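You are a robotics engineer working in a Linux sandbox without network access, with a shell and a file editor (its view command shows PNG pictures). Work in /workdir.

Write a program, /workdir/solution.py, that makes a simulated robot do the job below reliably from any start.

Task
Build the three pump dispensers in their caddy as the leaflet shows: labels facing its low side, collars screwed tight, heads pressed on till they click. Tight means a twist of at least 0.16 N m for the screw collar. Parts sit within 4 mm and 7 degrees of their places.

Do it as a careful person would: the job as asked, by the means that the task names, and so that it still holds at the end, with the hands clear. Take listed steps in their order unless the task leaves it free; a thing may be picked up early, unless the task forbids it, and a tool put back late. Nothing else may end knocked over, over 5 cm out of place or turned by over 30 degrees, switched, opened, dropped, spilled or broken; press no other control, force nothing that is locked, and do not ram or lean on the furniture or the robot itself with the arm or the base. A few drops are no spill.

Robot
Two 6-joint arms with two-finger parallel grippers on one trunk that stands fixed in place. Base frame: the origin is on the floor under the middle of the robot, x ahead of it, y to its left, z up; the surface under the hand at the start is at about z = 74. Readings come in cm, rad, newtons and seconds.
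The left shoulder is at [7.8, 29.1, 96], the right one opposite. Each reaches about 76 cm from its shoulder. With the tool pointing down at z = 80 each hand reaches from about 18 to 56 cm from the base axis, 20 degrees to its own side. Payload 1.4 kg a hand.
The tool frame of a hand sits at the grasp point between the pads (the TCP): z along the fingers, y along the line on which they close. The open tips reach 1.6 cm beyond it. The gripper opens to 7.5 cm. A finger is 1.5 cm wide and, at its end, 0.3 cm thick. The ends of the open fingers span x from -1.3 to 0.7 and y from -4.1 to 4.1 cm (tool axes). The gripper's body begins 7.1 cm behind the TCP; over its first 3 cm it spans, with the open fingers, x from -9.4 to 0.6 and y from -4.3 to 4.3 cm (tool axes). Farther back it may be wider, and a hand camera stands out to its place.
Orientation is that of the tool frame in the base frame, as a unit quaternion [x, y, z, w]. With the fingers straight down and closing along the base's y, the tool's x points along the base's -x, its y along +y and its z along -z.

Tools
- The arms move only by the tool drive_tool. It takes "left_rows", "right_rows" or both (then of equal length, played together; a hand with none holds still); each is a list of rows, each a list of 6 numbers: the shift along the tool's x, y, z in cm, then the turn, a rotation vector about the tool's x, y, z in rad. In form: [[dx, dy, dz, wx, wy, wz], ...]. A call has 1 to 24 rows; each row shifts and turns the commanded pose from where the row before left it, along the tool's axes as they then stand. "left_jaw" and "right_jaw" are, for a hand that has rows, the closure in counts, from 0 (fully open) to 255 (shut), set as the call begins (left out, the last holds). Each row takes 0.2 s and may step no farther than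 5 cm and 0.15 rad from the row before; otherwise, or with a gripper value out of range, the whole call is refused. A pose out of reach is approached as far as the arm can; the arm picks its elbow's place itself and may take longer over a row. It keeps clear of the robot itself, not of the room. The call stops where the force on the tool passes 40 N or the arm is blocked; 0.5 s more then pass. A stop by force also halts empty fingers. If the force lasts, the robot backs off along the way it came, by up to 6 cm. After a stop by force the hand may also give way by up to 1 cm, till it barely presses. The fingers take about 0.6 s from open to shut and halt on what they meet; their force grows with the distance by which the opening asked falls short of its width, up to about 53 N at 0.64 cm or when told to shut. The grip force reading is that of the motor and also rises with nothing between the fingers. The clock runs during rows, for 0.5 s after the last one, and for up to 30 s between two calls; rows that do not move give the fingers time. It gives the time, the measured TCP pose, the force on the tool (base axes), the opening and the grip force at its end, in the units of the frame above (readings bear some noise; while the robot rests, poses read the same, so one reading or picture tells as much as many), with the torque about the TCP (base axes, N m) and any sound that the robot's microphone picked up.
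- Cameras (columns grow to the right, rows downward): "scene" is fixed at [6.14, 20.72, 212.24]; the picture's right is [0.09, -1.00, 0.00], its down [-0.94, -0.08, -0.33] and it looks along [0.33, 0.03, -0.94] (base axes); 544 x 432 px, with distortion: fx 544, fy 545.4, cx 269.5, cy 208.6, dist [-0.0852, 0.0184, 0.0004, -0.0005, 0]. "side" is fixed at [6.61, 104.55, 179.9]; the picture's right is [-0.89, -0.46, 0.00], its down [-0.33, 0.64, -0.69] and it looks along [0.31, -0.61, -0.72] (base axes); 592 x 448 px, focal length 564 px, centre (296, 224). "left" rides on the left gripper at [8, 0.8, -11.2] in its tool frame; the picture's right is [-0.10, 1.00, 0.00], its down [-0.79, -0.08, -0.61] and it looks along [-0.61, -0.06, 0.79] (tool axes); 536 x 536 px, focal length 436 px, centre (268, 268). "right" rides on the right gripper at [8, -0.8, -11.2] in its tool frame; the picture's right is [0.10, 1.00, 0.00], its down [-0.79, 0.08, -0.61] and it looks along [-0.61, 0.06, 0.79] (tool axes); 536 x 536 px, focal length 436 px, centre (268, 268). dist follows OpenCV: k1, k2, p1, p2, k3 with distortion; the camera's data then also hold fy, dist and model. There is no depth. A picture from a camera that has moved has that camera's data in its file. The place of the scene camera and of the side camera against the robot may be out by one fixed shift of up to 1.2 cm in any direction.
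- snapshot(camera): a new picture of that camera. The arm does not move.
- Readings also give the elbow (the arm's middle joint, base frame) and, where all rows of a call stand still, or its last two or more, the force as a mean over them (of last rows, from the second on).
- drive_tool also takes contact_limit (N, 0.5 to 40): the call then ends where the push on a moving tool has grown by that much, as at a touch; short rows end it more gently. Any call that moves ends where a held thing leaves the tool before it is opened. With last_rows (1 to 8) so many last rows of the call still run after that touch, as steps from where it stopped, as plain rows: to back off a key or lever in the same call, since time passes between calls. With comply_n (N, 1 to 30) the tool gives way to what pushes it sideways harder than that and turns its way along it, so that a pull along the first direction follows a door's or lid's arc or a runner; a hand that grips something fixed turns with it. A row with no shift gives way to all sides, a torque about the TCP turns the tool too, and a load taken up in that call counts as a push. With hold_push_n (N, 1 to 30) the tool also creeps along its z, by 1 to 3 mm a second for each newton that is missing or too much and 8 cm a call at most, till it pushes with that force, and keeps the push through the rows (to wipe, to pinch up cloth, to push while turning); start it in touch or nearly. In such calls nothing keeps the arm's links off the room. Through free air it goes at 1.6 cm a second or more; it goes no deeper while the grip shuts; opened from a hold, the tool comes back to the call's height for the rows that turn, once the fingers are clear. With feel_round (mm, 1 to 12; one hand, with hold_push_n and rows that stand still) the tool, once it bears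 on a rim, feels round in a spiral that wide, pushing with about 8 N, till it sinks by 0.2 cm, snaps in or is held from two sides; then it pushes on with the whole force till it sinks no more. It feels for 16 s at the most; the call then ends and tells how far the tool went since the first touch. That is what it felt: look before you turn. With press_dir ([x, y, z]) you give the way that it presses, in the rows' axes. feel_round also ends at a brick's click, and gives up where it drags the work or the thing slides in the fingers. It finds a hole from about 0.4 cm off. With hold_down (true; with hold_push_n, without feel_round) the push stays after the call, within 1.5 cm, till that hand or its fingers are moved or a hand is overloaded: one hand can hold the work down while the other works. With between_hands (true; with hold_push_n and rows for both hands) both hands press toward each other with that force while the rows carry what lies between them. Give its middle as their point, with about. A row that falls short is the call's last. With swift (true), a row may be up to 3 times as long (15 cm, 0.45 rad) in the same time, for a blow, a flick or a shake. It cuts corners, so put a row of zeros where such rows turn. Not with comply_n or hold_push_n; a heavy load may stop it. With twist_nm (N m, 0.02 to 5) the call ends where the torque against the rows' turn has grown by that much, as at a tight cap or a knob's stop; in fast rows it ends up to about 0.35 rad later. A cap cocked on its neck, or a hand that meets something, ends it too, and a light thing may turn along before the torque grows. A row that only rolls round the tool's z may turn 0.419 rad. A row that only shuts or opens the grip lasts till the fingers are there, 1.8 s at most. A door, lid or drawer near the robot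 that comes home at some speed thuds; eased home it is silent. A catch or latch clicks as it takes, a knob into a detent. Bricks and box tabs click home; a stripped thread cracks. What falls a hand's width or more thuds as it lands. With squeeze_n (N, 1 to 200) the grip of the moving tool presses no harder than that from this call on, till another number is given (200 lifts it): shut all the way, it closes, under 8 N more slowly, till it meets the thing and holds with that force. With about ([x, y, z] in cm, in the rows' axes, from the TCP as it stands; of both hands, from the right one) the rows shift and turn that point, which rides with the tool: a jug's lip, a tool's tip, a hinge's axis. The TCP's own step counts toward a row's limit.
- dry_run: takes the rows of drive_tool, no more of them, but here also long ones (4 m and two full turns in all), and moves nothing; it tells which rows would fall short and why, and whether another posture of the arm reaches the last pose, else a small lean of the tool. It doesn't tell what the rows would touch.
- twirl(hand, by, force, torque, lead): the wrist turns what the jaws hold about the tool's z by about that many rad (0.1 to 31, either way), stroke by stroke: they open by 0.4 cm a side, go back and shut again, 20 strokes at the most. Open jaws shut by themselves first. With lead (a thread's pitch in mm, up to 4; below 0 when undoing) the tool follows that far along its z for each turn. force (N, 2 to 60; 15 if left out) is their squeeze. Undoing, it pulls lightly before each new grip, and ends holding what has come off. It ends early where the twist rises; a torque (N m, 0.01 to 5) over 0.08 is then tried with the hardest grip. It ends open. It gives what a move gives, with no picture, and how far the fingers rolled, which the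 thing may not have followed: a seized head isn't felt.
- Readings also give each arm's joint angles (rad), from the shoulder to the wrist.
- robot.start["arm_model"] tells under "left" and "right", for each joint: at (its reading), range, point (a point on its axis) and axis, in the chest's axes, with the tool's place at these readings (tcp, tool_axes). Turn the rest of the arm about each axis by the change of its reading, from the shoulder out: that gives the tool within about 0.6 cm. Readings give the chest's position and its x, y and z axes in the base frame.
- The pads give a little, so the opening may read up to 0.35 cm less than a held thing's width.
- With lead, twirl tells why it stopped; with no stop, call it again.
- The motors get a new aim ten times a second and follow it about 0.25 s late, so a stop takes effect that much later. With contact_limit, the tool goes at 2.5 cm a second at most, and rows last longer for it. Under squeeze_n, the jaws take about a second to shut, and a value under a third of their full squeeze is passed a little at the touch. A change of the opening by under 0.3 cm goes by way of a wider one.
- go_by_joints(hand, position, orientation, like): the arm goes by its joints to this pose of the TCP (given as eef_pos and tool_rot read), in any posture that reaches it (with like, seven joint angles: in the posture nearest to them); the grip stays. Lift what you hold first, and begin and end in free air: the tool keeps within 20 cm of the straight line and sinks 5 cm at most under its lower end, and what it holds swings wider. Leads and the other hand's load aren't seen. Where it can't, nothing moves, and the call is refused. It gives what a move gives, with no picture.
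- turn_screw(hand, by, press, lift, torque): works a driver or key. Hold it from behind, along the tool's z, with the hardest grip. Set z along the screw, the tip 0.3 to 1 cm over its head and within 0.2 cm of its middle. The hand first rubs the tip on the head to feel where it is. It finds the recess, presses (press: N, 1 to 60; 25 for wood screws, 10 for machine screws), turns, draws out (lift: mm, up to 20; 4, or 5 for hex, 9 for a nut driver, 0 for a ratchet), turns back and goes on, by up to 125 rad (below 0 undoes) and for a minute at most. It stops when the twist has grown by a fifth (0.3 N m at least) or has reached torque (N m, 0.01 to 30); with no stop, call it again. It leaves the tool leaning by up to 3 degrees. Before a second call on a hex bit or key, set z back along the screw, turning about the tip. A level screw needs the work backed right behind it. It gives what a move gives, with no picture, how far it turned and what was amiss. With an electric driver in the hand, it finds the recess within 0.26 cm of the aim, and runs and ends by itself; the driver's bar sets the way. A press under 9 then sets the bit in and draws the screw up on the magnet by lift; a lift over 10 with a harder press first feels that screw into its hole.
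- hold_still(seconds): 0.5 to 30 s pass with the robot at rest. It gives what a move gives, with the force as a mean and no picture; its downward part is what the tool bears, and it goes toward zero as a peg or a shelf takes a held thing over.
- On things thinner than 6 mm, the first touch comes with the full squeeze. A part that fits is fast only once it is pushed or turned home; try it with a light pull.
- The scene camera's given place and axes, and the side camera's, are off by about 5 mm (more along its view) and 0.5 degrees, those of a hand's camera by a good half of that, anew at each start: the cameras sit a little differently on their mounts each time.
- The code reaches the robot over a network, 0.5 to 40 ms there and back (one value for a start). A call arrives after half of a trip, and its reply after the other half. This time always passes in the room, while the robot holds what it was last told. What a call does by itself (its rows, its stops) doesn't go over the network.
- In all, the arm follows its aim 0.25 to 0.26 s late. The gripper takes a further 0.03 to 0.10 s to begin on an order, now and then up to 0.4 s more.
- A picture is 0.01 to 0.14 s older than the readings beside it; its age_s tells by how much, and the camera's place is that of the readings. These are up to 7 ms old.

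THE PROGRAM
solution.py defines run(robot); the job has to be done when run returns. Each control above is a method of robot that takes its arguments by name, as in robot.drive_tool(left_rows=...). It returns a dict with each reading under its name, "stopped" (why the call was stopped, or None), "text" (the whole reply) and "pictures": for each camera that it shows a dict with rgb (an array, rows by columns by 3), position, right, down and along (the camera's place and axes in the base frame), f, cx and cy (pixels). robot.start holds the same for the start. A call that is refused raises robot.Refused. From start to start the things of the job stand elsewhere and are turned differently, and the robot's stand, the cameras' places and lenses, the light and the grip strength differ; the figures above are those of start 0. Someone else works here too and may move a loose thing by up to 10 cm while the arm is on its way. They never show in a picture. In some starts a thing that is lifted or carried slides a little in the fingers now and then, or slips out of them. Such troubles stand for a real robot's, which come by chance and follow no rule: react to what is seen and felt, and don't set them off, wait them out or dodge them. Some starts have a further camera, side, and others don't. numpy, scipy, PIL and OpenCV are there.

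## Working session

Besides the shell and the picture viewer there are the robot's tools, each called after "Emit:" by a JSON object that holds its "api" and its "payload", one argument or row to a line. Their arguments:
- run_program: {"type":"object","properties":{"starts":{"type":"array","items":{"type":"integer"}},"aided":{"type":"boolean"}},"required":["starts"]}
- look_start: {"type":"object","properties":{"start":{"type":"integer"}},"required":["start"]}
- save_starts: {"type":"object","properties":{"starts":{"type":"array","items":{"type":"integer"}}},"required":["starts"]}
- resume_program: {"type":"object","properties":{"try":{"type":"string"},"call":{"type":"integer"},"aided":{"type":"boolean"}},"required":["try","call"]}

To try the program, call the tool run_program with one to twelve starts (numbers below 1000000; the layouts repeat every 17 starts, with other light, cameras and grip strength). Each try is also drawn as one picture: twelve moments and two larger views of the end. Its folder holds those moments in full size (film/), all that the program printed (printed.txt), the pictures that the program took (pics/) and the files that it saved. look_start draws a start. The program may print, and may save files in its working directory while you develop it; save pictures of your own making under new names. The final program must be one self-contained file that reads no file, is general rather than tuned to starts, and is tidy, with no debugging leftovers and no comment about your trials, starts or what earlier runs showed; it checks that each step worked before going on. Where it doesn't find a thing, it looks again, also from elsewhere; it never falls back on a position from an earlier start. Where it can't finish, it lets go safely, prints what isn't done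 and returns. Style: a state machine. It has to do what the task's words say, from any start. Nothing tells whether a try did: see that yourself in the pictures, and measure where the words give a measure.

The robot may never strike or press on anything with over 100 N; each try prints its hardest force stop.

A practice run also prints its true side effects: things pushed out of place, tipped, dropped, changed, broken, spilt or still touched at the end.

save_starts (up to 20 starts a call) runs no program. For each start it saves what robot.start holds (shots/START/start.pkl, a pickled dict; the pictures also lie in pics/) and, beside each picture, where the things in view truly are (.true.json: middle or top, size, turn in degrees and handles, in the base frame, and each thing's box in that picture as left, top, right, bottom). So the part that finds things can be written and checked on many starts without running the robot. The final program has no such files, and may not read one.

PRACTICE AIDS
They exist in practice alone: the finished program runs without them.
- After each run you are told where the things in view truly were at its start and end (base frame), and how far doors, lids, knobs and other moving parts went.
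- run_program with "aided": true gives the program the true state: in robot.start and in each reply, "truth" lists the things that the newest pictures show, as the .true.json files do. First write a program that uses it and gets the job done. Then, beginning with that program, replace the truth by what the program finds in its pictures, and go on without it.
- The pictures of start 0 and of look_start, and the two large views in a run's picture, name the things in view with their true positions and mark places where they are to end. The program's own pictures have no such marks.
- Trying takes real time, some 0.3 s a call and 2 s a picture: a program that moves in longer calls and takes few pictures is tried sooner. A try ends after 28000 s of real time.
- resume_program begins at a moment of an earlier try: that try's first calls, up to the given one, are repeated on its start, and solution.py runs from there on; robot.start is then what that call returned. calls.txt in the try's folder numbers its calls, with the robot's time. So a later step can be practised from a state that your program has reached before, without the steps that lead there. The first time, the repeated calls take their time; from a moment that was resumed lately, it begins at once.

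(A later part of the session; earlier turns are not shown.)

```bash
cd /workdir && cat src/p4*.py src/p6*.py
```

```text
# ------------------------------------------------------------------------------------ belief

AMBIGUITIES = {'caddy': math.pi, **{colour: math.pi / 2 for colour in COLOURS}}


def spread(level, height, lean, yaw):
    return np.array([level, level, height, lean, lean, yaw])


class Belief:
    """Mean and covariance of all that is uncertain."""

    def __init__(self):
        self.x, self.P = np.zeros(0), np.zeros((0, 0))

    def allot(self, deviations, means=0.):
        cells = slice(len(self.x), len(self.x) + len(deviations))
        self.x, self.P = np.pad(self.x, (0, len(deviations))), np.pad(self.P, (0, len(deviations)))
        self.fade(cells, 0., deviations)
        self.x[cells] = means
        return cells

    def fade(self, cells, kept, deviations):
        """Keeps a share of what is known of these cells and adds new doubt."""
        self.x[cells] *= kept
        self.P[cells] *= kept
        self.P[:, cells] *= kept
        self.P[cells, cells] += np.diag(np.square(deviations))


class Evidence:
    """Errors measured along rows of twists, each group with the Jacobian of its twist.

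    The errors of a group may share a bias of the given deviation.
    """

    def __init__(self, groups, bias=0.):
        self.J = np.vstack([J for J, _, _, _ in groups])
        self.M = np.zeros((len(self.J),) * 2)
        self.b = np.zeros(len(self.J))
        for k, (_, rows, errors, weights) in enumerate(groups):
            at = slice(6 * k, 6 * k + 6)
            shared = bias ** 2 / (1 + bias ** 2 * weights.sum()) * (weights @ rows)
            gain = (rows - shared).T * weights
            self.M[at, at], self.b[at] = gain @ rows, gain @ errors

    def fuse(self, mean, P, around):
        """Kalman update of mean and P by evidence that was gathered at the state around."""
        PJ = P @ self.J.T
        gain = np.linalg.solve(np.eye(len(self.b)) + self.J @ PJ @ self.M, PJ.T).T
        P = P - gain @ self.M @ PJ.T
        return mean + gain @ (self.b + self.M @ self.J @ (around - mean)), (P + P.T) / 2


def twist_rows(axes, origin):
    """Twists about the base's origin of shifts along, and turns about, axes at an origin."""
    rows = np.zeros((6, 6))
    rows[:3, :3], rows[:3, 3:], rows[3:, 3:] = axes, cross_matrix(origin) @ axes, axes
    return rows


class Node:
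    """A frame with an uncertain pose on a parent frame, or on the base."""

    def __init__(self, belief, parent=None, T=np.eye(4), deviations=np.zeros(6)):
        self.belief, self.cells = belief, belief.allot(deviations)
        self.parent, self.anchor = parent, T

    def put(self, parent, T, deviations):
        self.parent, self.anchor = parent, T
        self.belief.fade(self.cells, 0., deviations)

    def loosen(self, deviations):
        self.belief.fade(self.cells, 1., deviations)

    def local(self, x=None):
        error = (self.belief.x if x is None else x)[self.cells]
        return pose(rotation(error[3:]) @ self.anchor[:3, :3], self.anchor[:3, 3] + error[:3])

    def frame(self, x):
        """Pose in the base frame, and the Jacobian of its twist."""
        above, J = self.parent.frame(x) if self.parent else (np.eye(4), np.zeros((6, len(x))))
        T, J = above @ self.local(x), J.copy()
        J[:, self.cells] = twist_rows(above[:3, :3], T[:3, 3])
        return T, J

    def at(self, x):
        return self.parent.at(x) @ self.local(x) if self.parent else self.local(x)

    @property
    def T(self):
        return self.at(self.belief.x)

    @property
    def p(self):
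        return self.T[:3, 3]

    def root(self):
        return self.parent.root() if self.parent else self


class Thing(Node):
    """Something that can be seen, hide other things and be in the way.

    It is confirmed once a hand's camera has seen it, and doubted while it isn't where it should
    be. votes counts the evidence that a bottle's labels or the caddy's low side face as thought.
    """

    def __init__(self, belief, kind, shape=None):
        super().__init__(belief)
        self.kind, self.shape = kind, shape or SHAPES[kind]
        self.located = self.confirmed = self.doubted = self.fitted = False
        self.votes, self.viewpoints, self.failures = 0., [], 0

    @property
    def middle(self):
        return apply(self.T, self.shape.middle)

    @property
    def ambiguous(self):
        return self.kind in AMBIGUITIES and self.votes < 1

    def put(self, parent, T, deviations):
        super().put(parent, T, deviations)
        self.located, self.doubted = True, False

    def unsettle(self, size):
        """Doubts its pose: it may be cocked in its place, or have sunk or swung in the fingers."""
        if not isinstance(self.parent, Tool):
            return self.loosen(size * spread(.1, .2, .07 / self.shape.radius ** .5, .03))
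        down, lever = self.parent.T[2, :3] * (1, 0, 1), self.local()[:3, 3] - PAD
        ways = [(*.25 * down, 0, 0, 0), (*.07 * np.cross(EYE[1], down), 0, 0, 0)]
        ways += [(*np.cross(spin, lever), *spin) for spin in (.025 * EYE[0], .06 * EYE[1])]
        self.belief.P[self.cells, self.cells] += size ** 2 * np.transpose(ways) @ np.array(ways)

    def attach(self, parent, deviations):
        """Changes the parent and leaves the thing where it is."""
        self.put(parent, inverse(parent.T) @ self.T if parent else self.T, deviations)


class Tool:
    """The true pose of a hand: its joints' readings and a learnt model of their errors."""

    MIDDLE = np.array([.5, .3, 1.5, 1.1, 1.57, 0])
    DRIFT = np.array([1.5, 1.5, 1.5, 2., 2., 2.5]) * 1e-3
    # Means and deviations in mrad: offset, gain, bow, sag, backlash and wind-up of each joint.
    MEANS = np.array([[0] * 6, [0] * 6, [0] * 6, [0, .8, 1.1, 8, 20, 0], [0, 0, 0, 1.8, .6, 0],
                      [-2.5, -.7, -.2, -1, -1.8, -1.8]])
    DEVIATIONS = np.array([[12, 12, 12, 40, 40, 50], [7] * 6, [7] * 6, [0, 2, 3, 8, 8, 8],
                           [0, 0, 1, 1.5, 1.5, 1.5], [1] * 6])

    def __init__(self, belief, side):
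        self.belief, self.side, self.sign = belief, side, SIDES[side]
        self.cells = belief.allot(self.DEVIATIONS.ravel() * 1e-3, self.MEANS.ravel() * 1e-3)
        self.drift = belief.allot(self.DRIFT)
        self.base = Node(belief, None, pose(turn(1, -.012), base_of(self.sign)),
                         np.array([.7, .5, .5, .008, .01, .008]))
        self.fingers = {side: Thing(belief, 'finger', FINGERS[side]) for side in FINGERS}
        self.palm, self.lens = Thing(belief, 'palm', PALM), Thing(belief, 'lens', LENS)
        for body in (self.palm, self.lens):
            body.put(self, np.eye(4), np.zeros(6))
        self.q = self.opening = self.terms = self.cache = self.balls = None

    def update(self, q, lag, opening):
        if self.q is not None:
            kept = math.exp(-norm(q - self.q) / .8)
            self.belief.fade(self.drift, kept, self.DRIFT * math.sqrt(1 - kept ** 2))
        self.q, self.opening, self.cache = q, opening, None
        strain = lag - np.clip(lag, -1.3 * FRICTION, 1.3 * FRICTION)
        load = weight_torques(self.sign, q) - STIFFNESS * strain
        self.terms = np.array([np.ones(6), np.sin(q - self.MIDDLE), 1 - np.cos(q - self.MIDDLE),
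                               load, np.tanh(load / [1, .1, .1, .05, .03, .01]),
                               np.tanh(lag / .006)])
        self.balls = self.arm_balls(q)
        for side, finger in self.fingers.items():
            finger.put(self, shift((0, side * opening / 2, 0)), np.array([0, .008, 0, 0, 0, 0]))

    def errors(self, x):
        """The joints' errors at this posture, and what carries the ideal arm onto the true one."""
        offsets = (x[self.cells].reshape(6, 6) * self.terms).sum(0) + x[self.drift]
        return offsets, self.base.local(x) @ shift(-base_of(self.sign))

    def frame(self, x):
        key = x[self.cells.start:self.base.cells.stop].tobytes()
        if self.cache is None or self.cache[0] != key:
            offsets, carry = self.errors(x)
            R, p = links(self.sign, self.q + offsets)
            axes = joint_axes(self.sign, R) @ carry[:3, :3].T
            twists = np.c_[np.cross(apply(carry, p[:6]), axes), axes].T
            J = self.base.frame(x)[1]
            J[:, self.drift] = twists
            J[:, self.cells] = np.hstack([twists * term for term in self.terms])
            self.cache = key, carry @ pose(R[5], p[6]), J
        return self.cache[1:]

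    def at(self, x):
        return self.frame(x)[0]

    @property
    def T(self):
        return self.at(self.belief.x)

    def root(self):
        return self

    def twists(self, point):
        """Shift of a point on the hand, and its turn, for each joint: 6 by 6."""
        J = self.frame(self.belief.x)[1][:, self.drift]
        return np.vstack([J[:3] - cross_matrix(point) @ J[3:], J[3:]])

    def doubt(self):
        """How far the TCP may be from where it is thought to be."""
        T, J = self.frame(self.belief.x)
        J = J[:3] - cross_matrix(T[:3, 3]) @ J[3:]
        return math.sqrt(np.trace(J @ self.belief.P @ J.T) / 3)

    def pose_at(self, q):
        offsets, carry = self.errors(self.belief.x)
        return carry @ forward(self.sign, q + offsets)

    def joints_for(self, T):
        offsets, carry = self.errors(self.belief.x)
        return backward(self.sign, inverse(carry) @ T) - offsets

    def arm_balls(self, q):
        """Centres (..., n, 3) and radii of balls that cover the arm up to the wrist."""
        offsets, carry = self.errors(self.belief.x)
        R, p = links(self.sign, q + offsets)
        knee = p[2] + R[2] @ np.array([-ELBOW_OFFSET, 0, 0])
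        balls = [(p[1] + share * (p[2] - p[1]), 4.2) for share in (0, .25, .5, .75)]
        balls += [(p[2], 5.), (knee + 1.5 * R[2][..., 2], 4.8)]
        balls += [(knee + share * (p[3] - knee), 3.4) for share in (.3, .5, .7, .85)]
        balls += [(p[3], 4.), (p[4] - 6 * R[3][..., 0], 4.2), (p[4] - 4 * R[3][..., 0]
                                                               - 4 * R[3][..., 2], 3.)]
        centres = np.stack([centre for centre, _ in balls], -2)
        return apply(carry, centres), np.array([radius for _, radius in balls])




# ------------------------------------------------------------------------------------ motion

SCATTER = np.array([1.5, 2.5, 5, 4, 1.5, 3]) * 1e-3
LEVERS = np.array([55., 55, 50, 27, 22, 14])
SUBSETS = np.array(list(itertools.product((0., 1.), repeat=6)))
FAR = 6.
FINGER_BALLS = np.array([
    (.1, .15, 1.2, .35), (0, .3, .3, .5), (-1, .3, .3, .5), (0, .4, -.8, .55), (-1.3, .4, -.8, .6),
    (-2.3, .4, -1.2, .6), (-.2, .7, -2.3, .8), (-1.7, .7, -2.3, .8), (-3.2, .6, -2.6, .8),
    (-.5, 1.1, -4, 1.1), (-2.5, 1.1, -4, 1.1), (-4.6, 1, -4.3, 1.1), (-.8, 1.4, -6, 1.4),
    (-3.2, 1.4, -6, 1.4), (-5.6, 1.4, -6, 1.4), (-8, 1.4, -6.3, 1.4)])
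PALM_BALLS = np.array([(x, y, -8.3, 1.9) for x in (-8, -4.4, -.8) for y in (-3, 0, 3)]
                      + [(-4.4, 0, -12, 3.2), (2, 0, -12.3, 1.8), (5.3, 0, -12.3, 1.8),
                         (9, 0, -12, 2.7)])


def shape_balls(shape, T):
    """Rows of centre and radius of balls that roughly fill a shape at T."""
    balls = []
    for piece in shape.pieces:
        long = piece.half.argmax()
        radius = max(.5, 1.15 * np.delete(piece.half, long).max())
        span = max(0., piece.half[long] - .7 * radius)
        for along in np.linspace(-span, span, 1 + min(5, math.ceil(2 * span / radius))):
            balls.append((*apply(T, piece.middle + along * EYE[long]), radius))
    return np.array(balls)


def hand_balls(opening, loads=()):
    """Balls of the hand and of loads (shape, pose), in the tool's frame."""
    finger = FINGER_BALLS + (0, opening / 2, 0, 0)
    return np.vstack([finger, finger * (1, -1, 1, 1), PALM_BALLS,
                      *(shape_balls(shape, T) for shape, T in loads)])


def within_limits(q, margin=.04):
    return np.all((q > LOWEST + margin) & (q < HIGHEST - margin), -1)


def ball_gaps(centres, radii, others, other_radii):
    """Least gap between two sets of balls, for each posture."""
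    squares = ((centres ** 2).sum(-1)[..., :, None] + (others ** 2).sum(-1)[..., None, :]
               - 2 * centres @ np.swapaxes(others, -1, -2))
    return (np.sqrt(abs(squares)) - radii[:, None] - other_radii).min((-1, -2))


class Room:
    """What one arm has to keep clear of."""

    def __init__(self, arm, ignore=(), other_arm=True):
        self.tool, world = arm.tool, arm.world
        self.blocks = [(piece, inverse(T), apply(T, piece.middle), 1.5 * (thing is world.trunk))
                       for thing in [*world.things, world.trunk]
                       if thing.located and thing.root() is not self.tool and thing not in ignore
                       for T in [thing.T] for piece in thing.shape.blocks]
        self.other = None
        if other_arm:
            hand = hand_balls(arm.other.tool.opening)
            centres, radii = arm.other.tool.balls
            self.other = (np.vstack([centres, apply(arm.other.tool.T, hand[:, :3])]),
                          np.r_[radii, hand[:, 3]])

    def clearance(self, q, hand, table=True):
        """Least gap, up to FAR, for postures (n, 6) and the hand's balls. Below 0: they touch."""
        gaps = np.full(len(q), -FAR)
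        valid = within_limits(q, -.02)
        if not valid.any():
            return gaps
        T = self.tool.pose_at(q[valid])
        arm, arm_radii = self.tool.arm_balls(q[valid])
        outer = hand[:, :3] @ np.swapaxes(T[:, :3, :3], 1, 2) + T[:, None, :3, 3]
        centres, radii = np.hstack([arm[:, 2:], outer]), np.r_[arm_radii[2:], hand[:, 3]]
        points, sizes = centres.reshape(-1, 3), np.tile(radii, len(T))
        free = np.minimum(points[:, 2] - TABLE - sizes if table else sizes + FAR, FAR)
        squares = (points ** 2).sum(1)
        for piece, back, middle, bonus in self.blocks:
            near = np.flatnonzero(squares - 2 * points @ middle + middle @ middle
                                  < (piece.radius + FAR + 4) ** 2)
            if len(near):
                free[near] = np.minimum(free[near], piece.distance(apply(back, points[near]))
                                        - sizes[near] + bonus)
        free = free.reshape(len(T), -1).min(1)
        if self.other:
            free = np.minimum(free, ball_gaps(centres, radii, *self.other) - 1)
        own = ball_gaps(outer, hand[:, 3], arm[:, :11], arm_radii[:11])
        gaps[valid] = np.where(own < 0, np.minimum(own, free), free)
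        return gaps


class Route:
    """Searches for a way between two postures by straight legs in the joints' space."""

    def __init__(self, arm, goal, margin, steady):
        self.tool, self.random, self.margin, self.steady = arm.tool, arm.random, margin, steady
        self.room, self.hand = Room(arm), arm.balls()
        self.ends = np.array([arm.tool.q, goal])
        self.poses = self.tool.pose_at(self.ends)
        self.gaps = self.room.clearance(self.ends, self.hand)

    def allows(self, q):
        """The margin holds everywhere but near the two ends, where the gap may only grow."""
        T = self.tool.pose_at(q)
        away = norm(T[:, None, :3, 3] - self.poses[:, :3, 3], axis=2)
        needed = np.minimum((self.gaps - .2 + .2 * away).min(1), self.margin)
        allowed = self.room.clearance(q, self.hand) >= needed
        if self.steady:
            up = self.poses[:, 2, :3]
            allowed &= (T[:, 2, :3] @ up.T).max(1) > min(.95, up[0] @ up[1])
        return allowed

    def joins(self, a, b):
        shares = np.linspace(0, 1, 3 + int(norm((b - a) * LEVERS) / 1.3))[1:-1, None]
        return self.allows(a + shares * (b - a)).all()

    def stops(self, count):
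        """Free postures on the way, the shortest detours first."""
        random, (start, goal) = self.random, self.ends
        shares = np.clip(random.uniform(-.3, 1.3, (count, 1)), 0, 1)
        sizes = random.uniform(.1, 1, (count, 1))
        middles = start + shares * (goal - start)
        T = self.tool.pose_at(middles)
        T[:, :3, 3] += sizes * (random.normal(0, 10, (count, 3)) + 18 * UP)
        q = np.vstack([self.tool.joints_for(T), middles + sizes * random.normal(0, .5, (count, 6))])
        q = q[within_limits(q)]
        q = q[self.allows(q)]
        return q[np.argsort(norm((q[:, None] - self.ends) * LEVERS, axis=2).sum(1))]

    def find(self):
        start, goal = self.ends
        if self.joins(start, goal):
            return [goal]
        outward, inward = [], []
        stops = self.stops(400)
        for q in [*stops[:90:3], *stops[90::8]]:
            first, last = self.joins(start, q), self.joins(q, goal)
            if first and last:
                return [q, goal]
            outward += [q] * bool(first)
            inward += [q] * bool(last)
        pairs = list(itertools.product(outward, inward))
        for k in self.random.permutation(len(pairs))[:120]:
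            if self.joins(*pairs[k]):
                return [*pairs[k], goal]
        raise Setback('found no free way for the %s arm' % self.tool.side)


class Arm:
    """Drives one hand. It keeps the commanded posture and learns how far the joints trail it."""

    def __init__(self, world, side):
        self.world, self.side, self.tool = world, side, world.tools[side]
        self.random = np.random.default_rng(0)
        self.other = self.reply = None
        self.sounds = ''
        self.aim, self.adrift = read_joints(world.robot.start, side), False
        self.trail = np.c_[np.zeros(6), FRICTION]
        self.trail_doubt = np.tile(np.diag([.004, .003]) ** 2, (6, 1, 1))

    @property
    def load(self):
        return next((t for t in self.world.things if t.located and t.parent is self.tool), None)

    @property
    def force(self):
        return np.array(self.reply[self.side + '_force'])

    def balls(self):
        loads = [(self.load.shape, self.load.local())] if self.load else []
        return hand_balls(self.tool.opening, loads)

    def view_from(self, q):
        picture, camera = self.world.robot.start['pictures'][self.side], self.world.cameras[self.side]
        return View(picture, self.tool.pose_at(q) @ camera.local())

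    def read(self, reply):
        self.reply, q = reply, read_joints(reply, self.side)
        self.tool.update(q, self.aim - q, reply[self.side + '_opening'])

    def command(self, aims, **options):
        """Plays commanded postures, one to a row. Gives the reason if the robot stopped."""
        steps = []
        for aim in aims:
            before = steps[-1] if steps else self.aim
            distance, angle = gap(*forward(self.tool.sign, np.array([before, aim])))
            count = 1 + int(max(distance / 4.5, angle / .135))
            steps += [before + (aim - before) * (k + 1) / count for k in range(count)]
        for first in range(0, len(steps), 24):
            part = np.clip([self.aim, *steps[first:first + 24]], LOWEST + .003, HIGHEST - .003)
            T = forward(self.tool.sign, np.vstack([self.aim, part[1:]]))
            moves = inverse(T[:-1]) @ T[1:]
            rows = np.c_[moves[:, :3, 3], rotvec(moves[:, :3, :3])]
            reply = self.world.robot.drive_tool(**{self.side + '_rows': rows.tolist()}, **options)
            self.aim = read_joints(reply, self.side) if reply['stopped'] else part[-1]
            self.read(reply)
            self.other.read(reply)
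            self.sounds += str(reply.get('heard') or '')
            self.adrift |= bool(reply['stopped'])
            load = self.load
            if load and self.tool.opening < .6:
                self.world.lose(load)
                raise Setback('the %s slipped out of the %s hand' % (load.kind, self.side))
            if reply['stopped']:
                return reply['stopped']
        return None

    def lead(self, path):
        """Commands for a path, each joint ahead by as much as it trails, and the ways they go."""
        last, aims, ways = self.tool.q, [self.aim], np.zeros(6)
        for q in path:
            moving = abs(q - last) > 6e-4
            ways, last = np.where(moving, np.sign(q - last), ways), np.where(moving, q, last)
            aims.append(np.where(moving, q + self.trail[:, 0] + ways * self.trail[:, 1], aims[-1]))
        return aims[1:] + aims[-1:], ways

    def follow(self, path):
        """Goes along postures through free air."""
        start = self.tool.q
        for _ in range(3):
            aims, ways = self.lead(path)
            stopped = self.command(aims)
            if not stopped:
                return self.learn(ways, norm(self.tool.q - start))
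            if norm(self.force) > 8:
                break
            path = path[norm((np.array(path) - self.tool.q) * LEVERS, axis=1).argmin():]
        raise Setback('the %s arm was stopped: %s' % (self.side, stopped))

    def work(self, path, **options):
        """Goes along postures in touch with something."""
        return self.command(self.lead(path)[0], **options)

    def learn(self, ways, travel):
        """Kalman filter for each joint's sag and friction, from how far it trailed in free air."""
        lag = self.aim - self.tool.q
        self.trail_doubt += np.diag([.001 + .003 * min(travel, 1), .0003]) ** 2
        for j in np.flatnonzero(ways):
            row, doubt = np.array([1, ways[j]]), self.trail_doubt[j]
            gain = doubt @ row / (row @ doubt @ row + SCATTER[j] ** 2)
            self.trail[j] += gain * np.clip(lag[j] - row @ self.trail[j], -.012, .012)
            doubt -= np.outer(gain, row @ doubt)
        if (abs(lag) > 2 * FRICTION + .04).any() and norm(self.force) > 12:
            self.relax()
            raise Setback('the %s arm is held back' % self.side)

    def relax(self):
        """Takes the load off the joints."""
        self.command([self.tool.q + self.trail[:, 0]])

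    def jaws(self, opening, squeeze=200):
        counts = np.interp(opening, (0, .99, 2.19, 4., 5.7, 7.5), (255, 220, 180, 120, 60, 0))
        self.command([self.aim] * 2, **{self.side + '_jaw': int(counts)}, squeeze_n=squeeze)

    def regain(self):
        """After a stop the commanded pose isn't known: this sets it anew. Needs free air."""
        aim = np.clip(self.tool.q + self.trail[:, 0], LOWEST + .01, HIGHEST - .01)
        T = forward(self.tool.sign, aim)
        reply = self.world.robot.go_by_joints(
            hand=self.side, position=T[:3, 3].tolist(),
            orientation=Rotation.from_matrix(T[:3, :3]).as_quat().tolist(),
            like=np.insert(aim, 2, 0).tolist())
        self.aim, self.adrift = aim, False
        self.read(reply)

    def travel(self, goal, margin=2.):
        """Goes round all obstacles to a posture."""
        if self.adrift:
            self.regain()
        stops = Route(self, goal, margin + 2 * self.tool.doubt(), bool(self.load)).find()
        path = []
        for a, b in zip([self.tool.q, *stops], stops):
            count = 1 + int(norm((b - a) * LEVERS) / (3.5 if self.load else 5.))
            shares = np.linspace(0, 1, count + 1)[1:]
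            path += [a + share * (b - a) for share in (shares + np.sin(shares * math.pi / 2) ** 2) / 2]
        self.follow(path)

    def line(self, goal, step):
        """Postures along the straight way to a pose."""
        start = self.tool.T
        distance, angle = gap(start, goal)
        shares = np.linspace(0, 1, 2 + int(max(distance, 25 * angle) / step))[1:]
        path = self.tool.joints_for(np.array([blend(start, goal, share) for share in shares]))
        if not within_limits(path, .003).all():
            raise Setback('a pose is out of reach of the %s arm' % self.side)
        return path

    def glide(self, goal, step=1.5):
        self.follow(self.line(goal, step))

    def step_toward(self, goal, point, slack):
        """The move of some joints that should leave the least error, and the error as it is now.

        point is in the tool's frame. slack holds the errors that count as 1: its shifts and turns.
        """
        T = self.tool.T
        error = np.r_[apply(goal, point) - apply(T, point), rotvec(goal[:3, :3] @ T[:3, :3].T)]
        error, J = error / slack, self.tool.twists(apply(T, point)) / slack[:, None]
        A = J * SUBSETS[:, None]
        moves = np.linalg.solve(np.swapaxes(A, 1, 2) @ A + 20 * np.eye(6), (error @ A)[..., None])
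        left = ((error - (A @ moves)[..., 0]) ** 2).sum(1) + ((A * SCATTER) ** 2).sum((1, 2))
        return moves[1 + left[1:].argmin(), :, 0], norm(error)

    def settle(self, goal, point, slack, tries=7):
        """Creeps up on a pose. Gives the error that is left, as a multiple of the slack."""
        for attempt in range(tries + 1):
            move, error = self.step_toward(goal, point, slack)
            if error < 1 + .08 * attempt or attempt == tries:
                return error
            self.follow([self.tool.q + share * move for share in (.6, 1)])

    def sinking(self, point):
        """The move of the shoulder alone that lowers a point on the hand by 1 cm.

        The other joints stay stuck meanwhile, so the hand keeps its line.
        """
        return -np.eye(6)[1] / self.tool.twists(point)[2, 1]

    def strain(self, point, push):
        """By how much the joints give way when that point pushes down."""
        return -push * self.tool.twists(point)[2] / 100 / STIFFNESS
```

```bash
cd /workdir && cat src/p5*.py
```

```text
# ------------------------------------------------------------------------------------- world

KINDS = ('green', 'blue', 'seal', 'caddy', 'brown', 'rack', 'collar', 'head', 'pump', 'leaflet')
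ON_TABLE = spread(1., .01, .001, .2)
FALLEN = spread(1., .05, .04, .2)
IN_HAND = np.array([.08, .02, .08, .006, .008, .02])


class Sighting:
    """The part of a thing's outline that a picture should show."""

    def __init__(self, thing, points, normals, share):
        self.thing, self.points, self.normals, self.share = thing, points, normals, share


class Scenery:
    """Bodies and arms as they stand before one camera, to tell what hides what."""

    def __init__(self, view, bodies, balls, x):
        self.view = view
        self.pieces = [(body, piece, T) for body in bodies for T in [body.at(x)]
                       for piece in body.shape.pieces]
        self.middles = np.array([apply(T, piece.middle) for _, piece, T in self.pieces]) - view.p
        self.radii = np.array([piece.radius for _, piece, _ in self.pieces]) + .12
        self.balls = np.vstack([centres for centres, _ in balls]) - view.p
        self.ball_radii = np.concatenate([radii for _, radii in balls])

    def mask(self, border):
        """Pixels that show the bodies, the arms or the picture's rim."""
        view = self.view
        mask = np.ones(view.size[::-1], np.float32)
        mask[1:-1, 1:-1] = 0
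        for _, piece, T in self.pieces:
            corners = apply(T, piece.points)
            if view.depth(corners).min() > .5:
                pixels = np.clip(view.project(corners), -9999, 9999).astype(np.int32)
                cv2.fillConvexPoly(mask, cv2.convexHull(pixels), 1)
        for centre, radius in zip(self.balls + view.p, self.ball_radii):
            if view.depth(centre) > radius:
                pixel = tuple(int(v) for v in view.project(centre))
                cv2.circle(mask, pixel, int(radius * view.scale(centre)), 1, -1)
        return cv2.dilate(mask, np.ones((2 * border + 1,) * 2))

    def hides(self, points, colour, owner=None):
        """Which points lie out of view, behind another body or before one of their own colour."""
        rays = points - self.view.p
        lengths = (rays * rays).sum(1)[:, None]
        along = np.clip(rays @ self.balls.T / lengths, 0, 1)
        miss = (self.balls ** 2).sum(1) - 2 * along * (rays @ self.balls.T) + along ** 2 * lengths
        bad = (miss < self.ball_radii ** 2).any(1) | ~self.view.inside(self.view.project(points))
        miss = (self.middles ** 2).sum(1) - np.maximum(rays @ self.middles.T, 0) ** 2 / lengths
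        for k in np.flatnonzero((miss < self.radii ** 2).any(0)):
            body, piece, T = self.pieces[k]
            if body is not owner:
                entry = piece.hit((self.view.p - T[:3, 3]) @ T[:3, :3], rays @ T[:3, :3], .12)
                bad |= entry < (np.inf if body.shape.colour == colour else 1)
        return bad


class Study:
    """Fits the outlines of all known things to one picture."""

    def __init__(self, world, name, picture):
        self.world, self.picture, self.camera = world, picture, world.cameras[name]
        self.x, self.P = world.belief.x, world.belief.P
        self.qualities, self.firmness, self.shares = {}, {}, {}
        self.photo = Photo(picture['rgb'], self.table_colour(name))

    @property
    def view(self):
        return View(self.picture, self.camera.at(self.x))

    @property
    def bodies(self):
        return self.world.bodies(self.camera)

    @property
    def clear(self):
        return [thing for thing, quality in self.qualities.items() if quality > .45]

    @property
    def missing(self):
        return [thing for thing, share in self.shares.items()
                if share > .6 and self.qualities.get(thing, 0) < .35]

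    def scenery(self, bodies):
        arms = [tool for tool in self.world.tools.values() if tool is not self.camera.parent]
        return Scenery(self.view, bodies, [tool.balls for tool in arms], self.x)

    def table_colour(self, name):
        """The commonest colour where the picture should show the table round the parts."""
        view = self.view
        columns, rows = grid(np.arange(4, view.size[0], 10), np.arange(4, view.size[1], 10))
        spots = view.on_level(np.c_[columns, rows], TABLE)
        anchors = [t.p for t in self.world.things if t.located and t.root() is t]
        near = norm(spots[:, None] - np.array(anchors or [(42, 5, TABLE), (42, 40, TABLE)]), axis=2)
        use = (near.min(1) < 20) & (self.scenery(self.bodies).mask(3)[rows, columns] == 0)
        if use.sum() > 40 or name not in self.world.table_colours:
            pixels = self.picture['rgb'][rows, columns]
            self.world.table_colours[name] = commonest_colour(pixels[use] if use.any() else pixels)
        return self.world.table_colours[name]

    def sight(self, things):
        view, scenery, sightings = self.view, self.scenery(self.bodies), []
        for thing in things:
            T = thing.at(self.x)
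            middle = apply(T, thing.shape.middle)
            scale = view.scale(middle)
            if view.depth(middle) < 3 or not view.inside(view.project(middle),
                                                         -1.5 * thing.shape.radius * scale):
                continue
            points, normals = outline(thing.shape, T, view, np.clip(.12 * scale, 1., 3.))
            shown = ~scenery.hides(apply(T, points), thing.shape.colour, thing)
            if thing.kind == 'finger':
                shown &= points[:, 2] > -4.5
            if shown.sum() >= min(40, max(12, .35 * len(shown))):
                share = max(shown.mean(), shown.sum() / 100 * (thing.kind == 'pump'))
                sightings.append(Sighting(thing, points[shown], normals[shown], share))
        return sightings

    def measure(self, sighting):
        """View, Jacobian, points in the base frame and slopes of a sighting at the present state."""
        (T, J), (eye, J_eye) = sighting.thing.frame(self.x), self.camera.frame(self.x)
        view, points = View(self.picture, eye), apply(T, sighting.points)
        return view, J - J_eye, points, view.slopes(points, sighting.normals)

    def roughly(self, sighting, blocked):
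        """Searches for an outline as far off as it may be, and moves the state toward it."""
        thing = sighting.thing
        view, J, points, _ = self.measure(sighting)
        middle = points.mean(0)
        rows = view.slopes(np.array([middle, middle]), np.eye(2))
        slack = 1.5 + .15 * view.scale(middle)
        doubt = rows @ J @ self.P @ J.T @ rows.T + slack ** 2 * np.eye(2)
        window = min(3.5 * math.sqrt(np.linalg.eigvalsh(doubt)[1]), 90)
        shifts, scores = self.photo.search(thing.shape.colour, view.project(points), sighting.normals,
                                           window, 0 * blocked if thing.kind == 'finger' else blocked)
        odds = np.einsum('ij,jk,ik->i', shifts, np.linalg.inv(doubt), shifts)
        best = (scores - .008 * odds).argmax()
        if scores[best] < .25:
            return False
        strengths, ways = np.linalg.eigh(sighting.normals.T @ sighting.normals / len(points))
        weights = np.minimum(4 * strengths, 1) ** 2 / (slack + window / 14) ** 2
        evidence = Evidence([(J, ways.T @ rows, ways.T @ shifts[best], weights)])
        self.x, self.P = evidence.fuse(self.x, self.P, self.x)
        return True

    def finely(self, sightings, reaches):
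        """One round of the fit to the edges, from the state that was known before the picture."""
        groups, scales = [], []
        for sighting, reach in zip(sightings, reaches):
            view, J, points, rows = self.measure(sighting)
            errors, clear = self.photo.edges(sighting.thing.shape.colour, view.project(points),
                                             sighting.normals, reach)
            noise = math.hypot(.4, .03 * view.scale(points.mean(0)))
            agreeing = (clear > .3) & (abs(errors) < 2 * noise)
            chance = .2 * (sighting.thing.shape.colour == 'white')
            self.qualities[sighting.thing] = (agreeing.mean() - chance) / (1 - chance)
            across = (sighting.normals @ np.linalg.eigh(sighting.normals.T @ sighting.normals)[1]) ** 2
            self.firmness[sighting.thing] = (agreeing @ across / across.sum(0)).min()
            groups.append((J, rows, errors, clear * min(1., 30 / len(points)) / noise ** 2))
            scales.append(max(.6 * reach, 2 * noise))
        around = self.x
        for narrowing in (1., .7, .5):
            weighed = []
            for (J, rows, errors, weights), scale in zip(groups, scales):
                left = (errors - rows @ (J @ (self.x - around))) / (narrowing * scale)
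                weighed.append((J, rows, errors, weights / (1 + left ** 2) ** 2))
            belief = self.world.belief
            self.x, self.P = Evidence(weighed, BLEED).fuse(belief.x, belief.P, around)

    def match(self):
        """Fits all that the picture should show."""
        belief, tool = self.world.belief, self.camera.parent
        self.x, self.P, self.qualities, self.firmness = belief.x, belief.P, {}, {}
        hand = [tool.palm, *tool.fingers.values()] if tool else []
        things = [t for t in self.world.things if t.located and t.kind != 'leaflet']
        if tool and tool.opening > 1.5 and not any(t.parent is tool for t in things):
            things = hand[1:] + things
        blocked = self.scenery(hand or [self.world.trunk]).mask(3)
        expected = self.sight(things)
        self.shares = {s.thing: s.share for s in expected}
        found = [s.thing for s in expected if self.roughly(s, blocked)]
        for _ in range(3):
            sightings = self.sight(found)
            if not sightings:
                break
            reaches = []
            for sighting in sightings:
                _, J, _, rows = self.measure(sighting)
                doubt = np.einsum('ij,jk,ik->i', rows, J @ self.P @ J.T, rows).max()
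                reaches.append(np.clip(2 * math.sqrt(doubt), 4, 12))
            while max(reaches) > 4:
                self.finely(sightings, reaches)
                reaches = np.maximum(.6 * np.array(reaches), 4)
            self.finely(sightings, reaches)
            sightings = self.sight(found) or sightings
            self.qualities = {}
            for _ in range(2):
                self.finely(sightings, [2.5] * len(sightings))
            found = [s.thing for s in sightings if self.qualities[s.thing] > .35]
            if len(found) == len(sightings):
                return
        if not found:
            self.x, self.P, self.qualities = belief.x, belief.P, {}

    def reconsider(self, part):
        """Takes a part to have slid in the fingers, or in its place, if it then fits better."""
        belief = self.world.belief
        for size in (1, 3):
            firm = self.firmness.get(part, 0)
            if firm > .8:
                return
            before = belief.P.copy(), self.x, self.P, self.qualities, self.firmness
            part.unsettle(size)
            self.match()
            if self.firmness.get(part, 0) > max(firm + .15, .5):
                return
            belief.P, self.x, self.P, self.qualities, self.firmness = before

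    # ---- what the outline alone doesn't tell

    def label_vote(self, bottle):
        """Above 0 if the faces that should bear labels are light in the middle, and no others."""
        view, scenery, vote = self.view, self.scenery(self.bodies), 0.
        x, z = grid(np.linspace(-1.1, 1.1, 5), (3.3, 4.7, 5.4, 6.1, 6.9, 7.6, 8.8))
        for face in range(4):
            T = bottle.at(self.x) @ standing((0, 0, 0), face * math.pi / 2)
            points = apply(T, np.c_[x, 0 * x - 2.55, z])
            ray = points.mean(0) - view.p
            facing = T[:3, 1] @ ray / norm(ray)
            if facing > .2 and not scenery.hides(points, None, bottle).any():
                light = sample(self.photo.light, view.project(points)).reshape(5, -1).mean(0)
                contrast = math.log(light[1:-1].mean() / light[[0, -1]].mean())
                weight = min(facing * view.scale(points.mean(0)) / 3, 1.5)
                vote += (-1) ** face * weight * np.clip((contrast - .3) / .2, -1, 1)
        return vote

    def side_vote(self, caddy):
        """Above 0 if the caddy fits better as it is than turned round."""
        scenery = self.scenery([b for b in self.bodies if b is not caddy])
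        kept, turned = (self.settle(caddy.shape, caddy.at(self.x) @ standing((0, 0, 0), yaw), scenery)[0]
                        for yaw in (0, math.pi))
        return (kept - turned) / .15 if min(kept, turned) > .1 else 0.

    # ---- things that aren't where they were, or were never seen

    def settle(self, shape, T, scenery):
        """Fits a shape that rests on the table by itself. Gives its quality and its pose."""
        view, quality = self.view, 0.
        scale = view.scale(T[:3, 3])
        for reach in np.maximum(np.array([.5, .2, 0]) * scale, 2):
            points, normals = outline(shape, T, view, np.clip(.15 * scale, 1., 4.))
            points, middle = apply(T, points), apply(T, shape.middle)
            shown = ~scenery.hides(points, shape.colour)
            if shown.sum() < max(12, .45 * len(shown)):
                return 0., T
            points, normals, share = points[shown], normals[shown], shown.mean()
            pixels = view.project(points)
            errors, clear = self.photo.edges(shape.colour, pixels, normals, reach)
            rows = view.slopes(points, normals) @ twist_rows(EYE, middle)[:, [0, 1, 5]]
            weights = clear / (1 + (errors / (.6 * reach)) ** 2) ** 2
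            step = np.linalg.solve((rows.T * weights) @ rows + np.diag([1, 1, 20.]),
                                   rows.T @ (weights * errors))
            T = standing(middle + (*step[:2], 0), step[2]) @ shift(-middle) @ T
            noise = math.hypot(.4, .03 * scale)
            agreeing = clear * np.exp(-((errors - rows @ step) / (2 * noise)) ** 2)
            ground = sample(self.photo.map('table'), pixels + normals * (2.5 + .4 * scale)).mean()
            quality = agreeing.mean() * ramp(ground, .05, .25) * ramp(share, 0, .7)
        return quality, T

    def guesses(self, shape, fall, pixel, blocked):
        """The likeliest poses of a shape that rests in this way on a patch of its colour."""
        view, found = self.view, []
        centre = view.on_level(pixel, apply(shape.resting(UP, 0, fall), shape.middle)[2])
        if not 15 < norm(centre[:2]) < 115:
            return []
        window = (.5 + .35 * shape.radius) * view.scale(centre)
        period = shape.period if abs(fall[2, 2]) > .99 else 2 * math.pi
        for yaw in np.arange(0, period or .1, math.pi / 12):
            T = shape.resting(centre, yaw, fall)
            points, normals = outline(shape, T, view, 1 + window / 14)
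            if len(points):
                shifts, scores = self.photo.search(shape.colour, view.project(apply(T, points)),
                                                   normals, window, blocked)
                moved = view.on_level(pixel + shifts[scores.argmax()], centre[2]) - centre
                found.append((scores.max(), shift(moved) @ T))
        found.sort(key=lambda guess: -guess[0])
        return [T for score, T in found[:2] if score > .25]

    def identify(self, kinds, pixel, scenery, blocked):
        """The kind and pose that best explain a patch of colour. Gives (quality, kind, pose)."""
        results = [(0., None, None)]
        for kind in kinds:
            shape = SHAPES[kind]
            falls = [EYE] * (kind != 'pump') + shape.falls * (kind in self.world.tumbled)
            starts = [T for fall in falls for T in self.guesses(shape, fall, pixel, blocked)]
            starts += [T @ standing((0, 0, 0), math.pi) for T in starts[:1] if kind == 'caddy']
            for T in starts:
                quality, T = self.settle(shape, T, scenery)
                results.append((quality - .04 * (T[2, 2] < .9), kind, T))
        return max(results, key=lambda result: result[0])

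    def overrules(self, thing, T, quality):
        """Whether a pose that was found anew replaces the one that a thing had."""
        if not thing.located:
            return True
        before = self.qualities.get(thing, 0)
        if thing.confirmed and not self.camera.parent:
            return norm(thing.middle - apply(T, thing.shape.middle)) > 2 and before < .5
        return quality > before + .05 and (
            before < .5 or thing.kind == 'head' and gap(thing.T, T)[1] > .4)

    def discover(self):
        """Looks for parts on the table that the fit doesn't explain. Tells if it placed any."""
        view, world, changed = self.view, self.world, False
        kept = {t for t in self.bodies if t.root() is not t or t.kind in ('leaflet', 'trunk')
                or self.qualities.get(t, 0) > .8}
        for kinds in (('green',), ('blue',), ('caddy',), ('rack',), ('brown',), ('seal',),
                      ('collar', 'head'), ('pump',)):
            if all(t in kept for t in world.things if t.kind in kinds):
                continue
            scenery = self.scenery([b for b in self.bodies if b in kept
                                    or b.kind not in kinds and self.qualities.get(b, 0) > .5])
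            blocked = scenery.mask(1)
            shape = SHAPES[kinds[0]]
            mask = ((self.photo.map(shape.colour) > .5) & (blocked == 0)).astype(np.uint8)
            mask = cv2.morphologyEx(mask, cv2.MORPH_CLOSE, np.ones((3, 3)))
            _, _, stats, pixels = cv2.connectedComponentsWithStats(mask)
            for area, pixel in sorted(zip(stats[1:, 4], pixels[1:]), key=lambda blob: -blob[0])[:16]:
                scale = view.scale(view.on_level(pixel, TABLE + max(shape.middle[2], 1)))
                if shape.radius * scale < 3.5 or not .15 < area / scale ** 2 / shape.area < 5:
                    continue
                quality, kind, T = self.identify(kinds, pixel, scenery, blocked)
                thing = quality > .5 and world.owner(kind, T, kept, self.qualities)
                if thing and self.overrules(thing, T, quality):
                    world.stand(thing, T)
                    self.x[thing.cells], self.qualities[thing], changed = 0, quality, True
                if thing:
                    kept.add(thing)
        return changed

    def find_leaflet(self):
        """The leaflet is the board of paper whose lower edges border on the table."""
        view, table = self.view, self.photo.map('table')
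        rise = np.array([0, .507, .862])
        marks = [((x, 0, 0), rise, (0, -1.5, 0)) for x in np.linspace(-20, 20, 14)]
        marks += [(side * 21.2 * EYE[0] + up * rise, -side * EYE[0], 1.8 * side * EYE[0])
                  for side in (1, -1) for up in (1, 3, 5, 7, 9, 11, 13)]
        edge, inward, outward = (np.array(column, float) for column in zip(*marks))
        paper = cv2.dilate(cv2.blur(self.photo.map('paper'), (3, 3)), np.ones((3, 3)))
        x, y = grid(np.arange(0, 100.), np.arange(-60, 100.))
        spots = np.c_[x, y, 0 * x + TABLE][np.hypot(x, y) > 50]
        pixels = view.project(spots)[None]
        rim = np.prod([sample(cv2.blur(m, (9, 9)), pixels)[0] for m in (paper, table)], 0)
        spots, best = spots[(rim > .1) & view.inside(pixels[0])], (0, None)
        for yaw in np.radians(np.arange(-170, -9, 3)) if len(spots) else ():
            inner, outer = (view.project(spots[:, None] + points @ turn(2, yaw).T)
                            for points in (edge + inward, edge + outward))
            found = sample(paper, inner) * sample(table, outer) * view.inside(outer)
            scores = found[:, :14].mean(1) * found[:, 14:].mean(1)
            if scores.max() > best[0]:
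                best = scores.max(), standing(spots[scores.argmax()], yaw)
        return best


class World:
    """All that is known of the room."""

    def __init__(self, robot):
        self.robot, self.belief = robot, Belief()
        self.tools = {side: Tool(self.belief, side) for side in SIDES}
        self.things = [Thing(self.belief, kind) for kind in KINDS
                       for _ in range(3 if kind in ('seal', 'pump', 'collar', 'head') else 1)]
        self.trunk = Thing(self.belief, 'trunk', TRUNK)
        self.trunk.located = True
        self.cameras, self.table_colours, self.leaflet_score = {}, {}, .25
        self.tumbled, self.footprints, self.let_go = set(), [], None
        for name, picture in robot.start['pictures'].items():
            axes = np.array([picture['right'], picture['down'], picture['along']], float).T
            left, _, right = np.linalg.svd(axes)
            T, parent = pose(left @ right, picture['position']), self.tools.get(name)
            if parent:
                T = inverse(read_pose(robot.start, name)) @ T
            deviations = [.35, .2, .4, .006, .006, .006] if parent else [.9] * 3 + [.01] * 3
            self.cameras[name] = Node(self.belief, parent, T, np.array(deviations))

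    def all(self, kind):
        return [t for t in self.things if t.kind == kind]

    def one(self, kind):
        return self.all(kind)[0]

    def bodies(self, camera):
        """All that may hide something from this camera."""
        hands = [b for tool in self.tools.values() for b in (tool.palm, *tool.fingers.values())]
        lenses = [tool.lens for tool in self.tools.values() if tool is not camera.parent]
        return [t for t in self.things if t.located] + hands + lenses + [self.trunk]

    def owner(self, kind, T, taken, qualities):
        """Which thing of this kind most likely is the one seen at T."""
        def rank(thing):
            if not thing.located:
                return 20
            away = norm(thing.middle - apply(T, thing.shape.middle))
            if away > 2.5 and qualities.get(thing, 0) > .5:
                return math.inf
            return away if away < 2.5 or thing.doubted else 20 + away if away < 13 else math.inf
        free = [t for t in self.all(kind) if t not in taken and rank(t) < math.inf]
        return min(free, key=rank, default=None)

    def stand(self, thing, T):
        """Takes a thing to rest on the table at T, in place of whatever was thought there."""
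        middle = apply(T, thing.shape.middle)
        for other in self.things:
            if other.located and other.root() is other and norm(other.middle - middle) < 1.8:
                other.located = False
        if not any(other.located and other.parent is thing for other in self.things):
            thing.votes = 0.
        elif gap(thing.T, T)[1] > math.pi / 2:
            T = T @ standing((0, 0, 0), math.pi)
        thing.put(None, T, ON_TABLE if T[2, 2] > .99 else FALLEN)
        thing.confirmed, thing.viewpoints = False, thing.viewpoints[-2:]
        if thing.kind == 'rack':
            for pump, x in zip(self.all('pump'), RACK_HOLES):
                if not pump.located and 'pump' not in self.tumbled:
                    pump.put(thing, shift((x, 0, RACK_TOP)), spread(.08, .02, .008, 0))

    def take(self, part, tool, grip):
        """The pads centre a part and set its axis square to the line on which they close."""
        held = inverse(tool.T) @ part.T
        axis, middle = held[:3, 2], apply(held, apply(grip, PAD))
        squared = pose(rotation(np.cross(axis, axis * (1, 0, 1))), middle * (1, 0, 1))
        part.put(tool, squared @ shift(-middle) @ held, IN_HAND)

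    def lose(self, thing):
        """Gives up a thing's place. From now on its kind may lie on the table in any way."""
        thing.attach(None, np.zeros(6))
        thing.located = thing.fitted = False
        self.tumbled.add(thing.kind)

    def look(self, name, picture=None, seek=False):
        """Takes a picture and learns from it. Gives the study that was made of it.

        It seeks things anew if told to, or if a hand's camera misses one that it should show.
        """
        picture = picture or self.robot.snapshot(camera=name)['pictures'][name]
        study = Study(self, name, picture)
        study.match()
        for thing in study.shares:
            if thing.kind != 'finger' and (isinstance(thing.parent, Tool) or thing is self.let_go):
                study.reconsider(thing)
        if name not in SIDES and self.leaflet_score < .5:
            score, T = study.find_leaflet()
            if score > self.leaflet_score:
                self.leaflet_score = score
                self.one('leaflet').put(None, T, np.zeros(6))
        if (seek or any(t.root() is t for t in study.missing)) and study.discover():
            study.match()
        self.belief.x, self.belief.P = study.x, study.P
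        for thing in study.missing:
            thing.doubted |= name in SIDES or thing.root() is thing
        for thing in study.clear:
            thing.doubted = False
            if name in SIDES:
                self.confirm(thing, study)
        return study

    def confirm(self, thing, study):
        """Notes what a close view tells beyond a thing's pose."""
        if thing.root() is thing and not thing.confirmed and thing.kind != 'leaflet':
            self.footprints += list(apply(thing.T, thing.shape.points[::5])[:, :2])
        thing.confirmed = True
        if thing.kind in AMBIGUITIES and thing.votes < 4:
            thing.votes += (study.side_vote if thing.kind == 'caddy' else study.label_vote)(thing)
            if thing.votes < 0:
                thing.anchor = thing.anchor @ standing((0, 0, 0), AMBIGUITIES[thing.kind])
                thing.votes = -thing.votes


def read_pose(reply, side):
    R = Rotation.from_quat(reply[side + '_tool_rot']).as_matrix()
    return pose(R, reply[side + '_eef_pos'])


def read_joints(reply, side):
    return np.delete(np.array(reply[side + '_joint angles'], float), 2)
```

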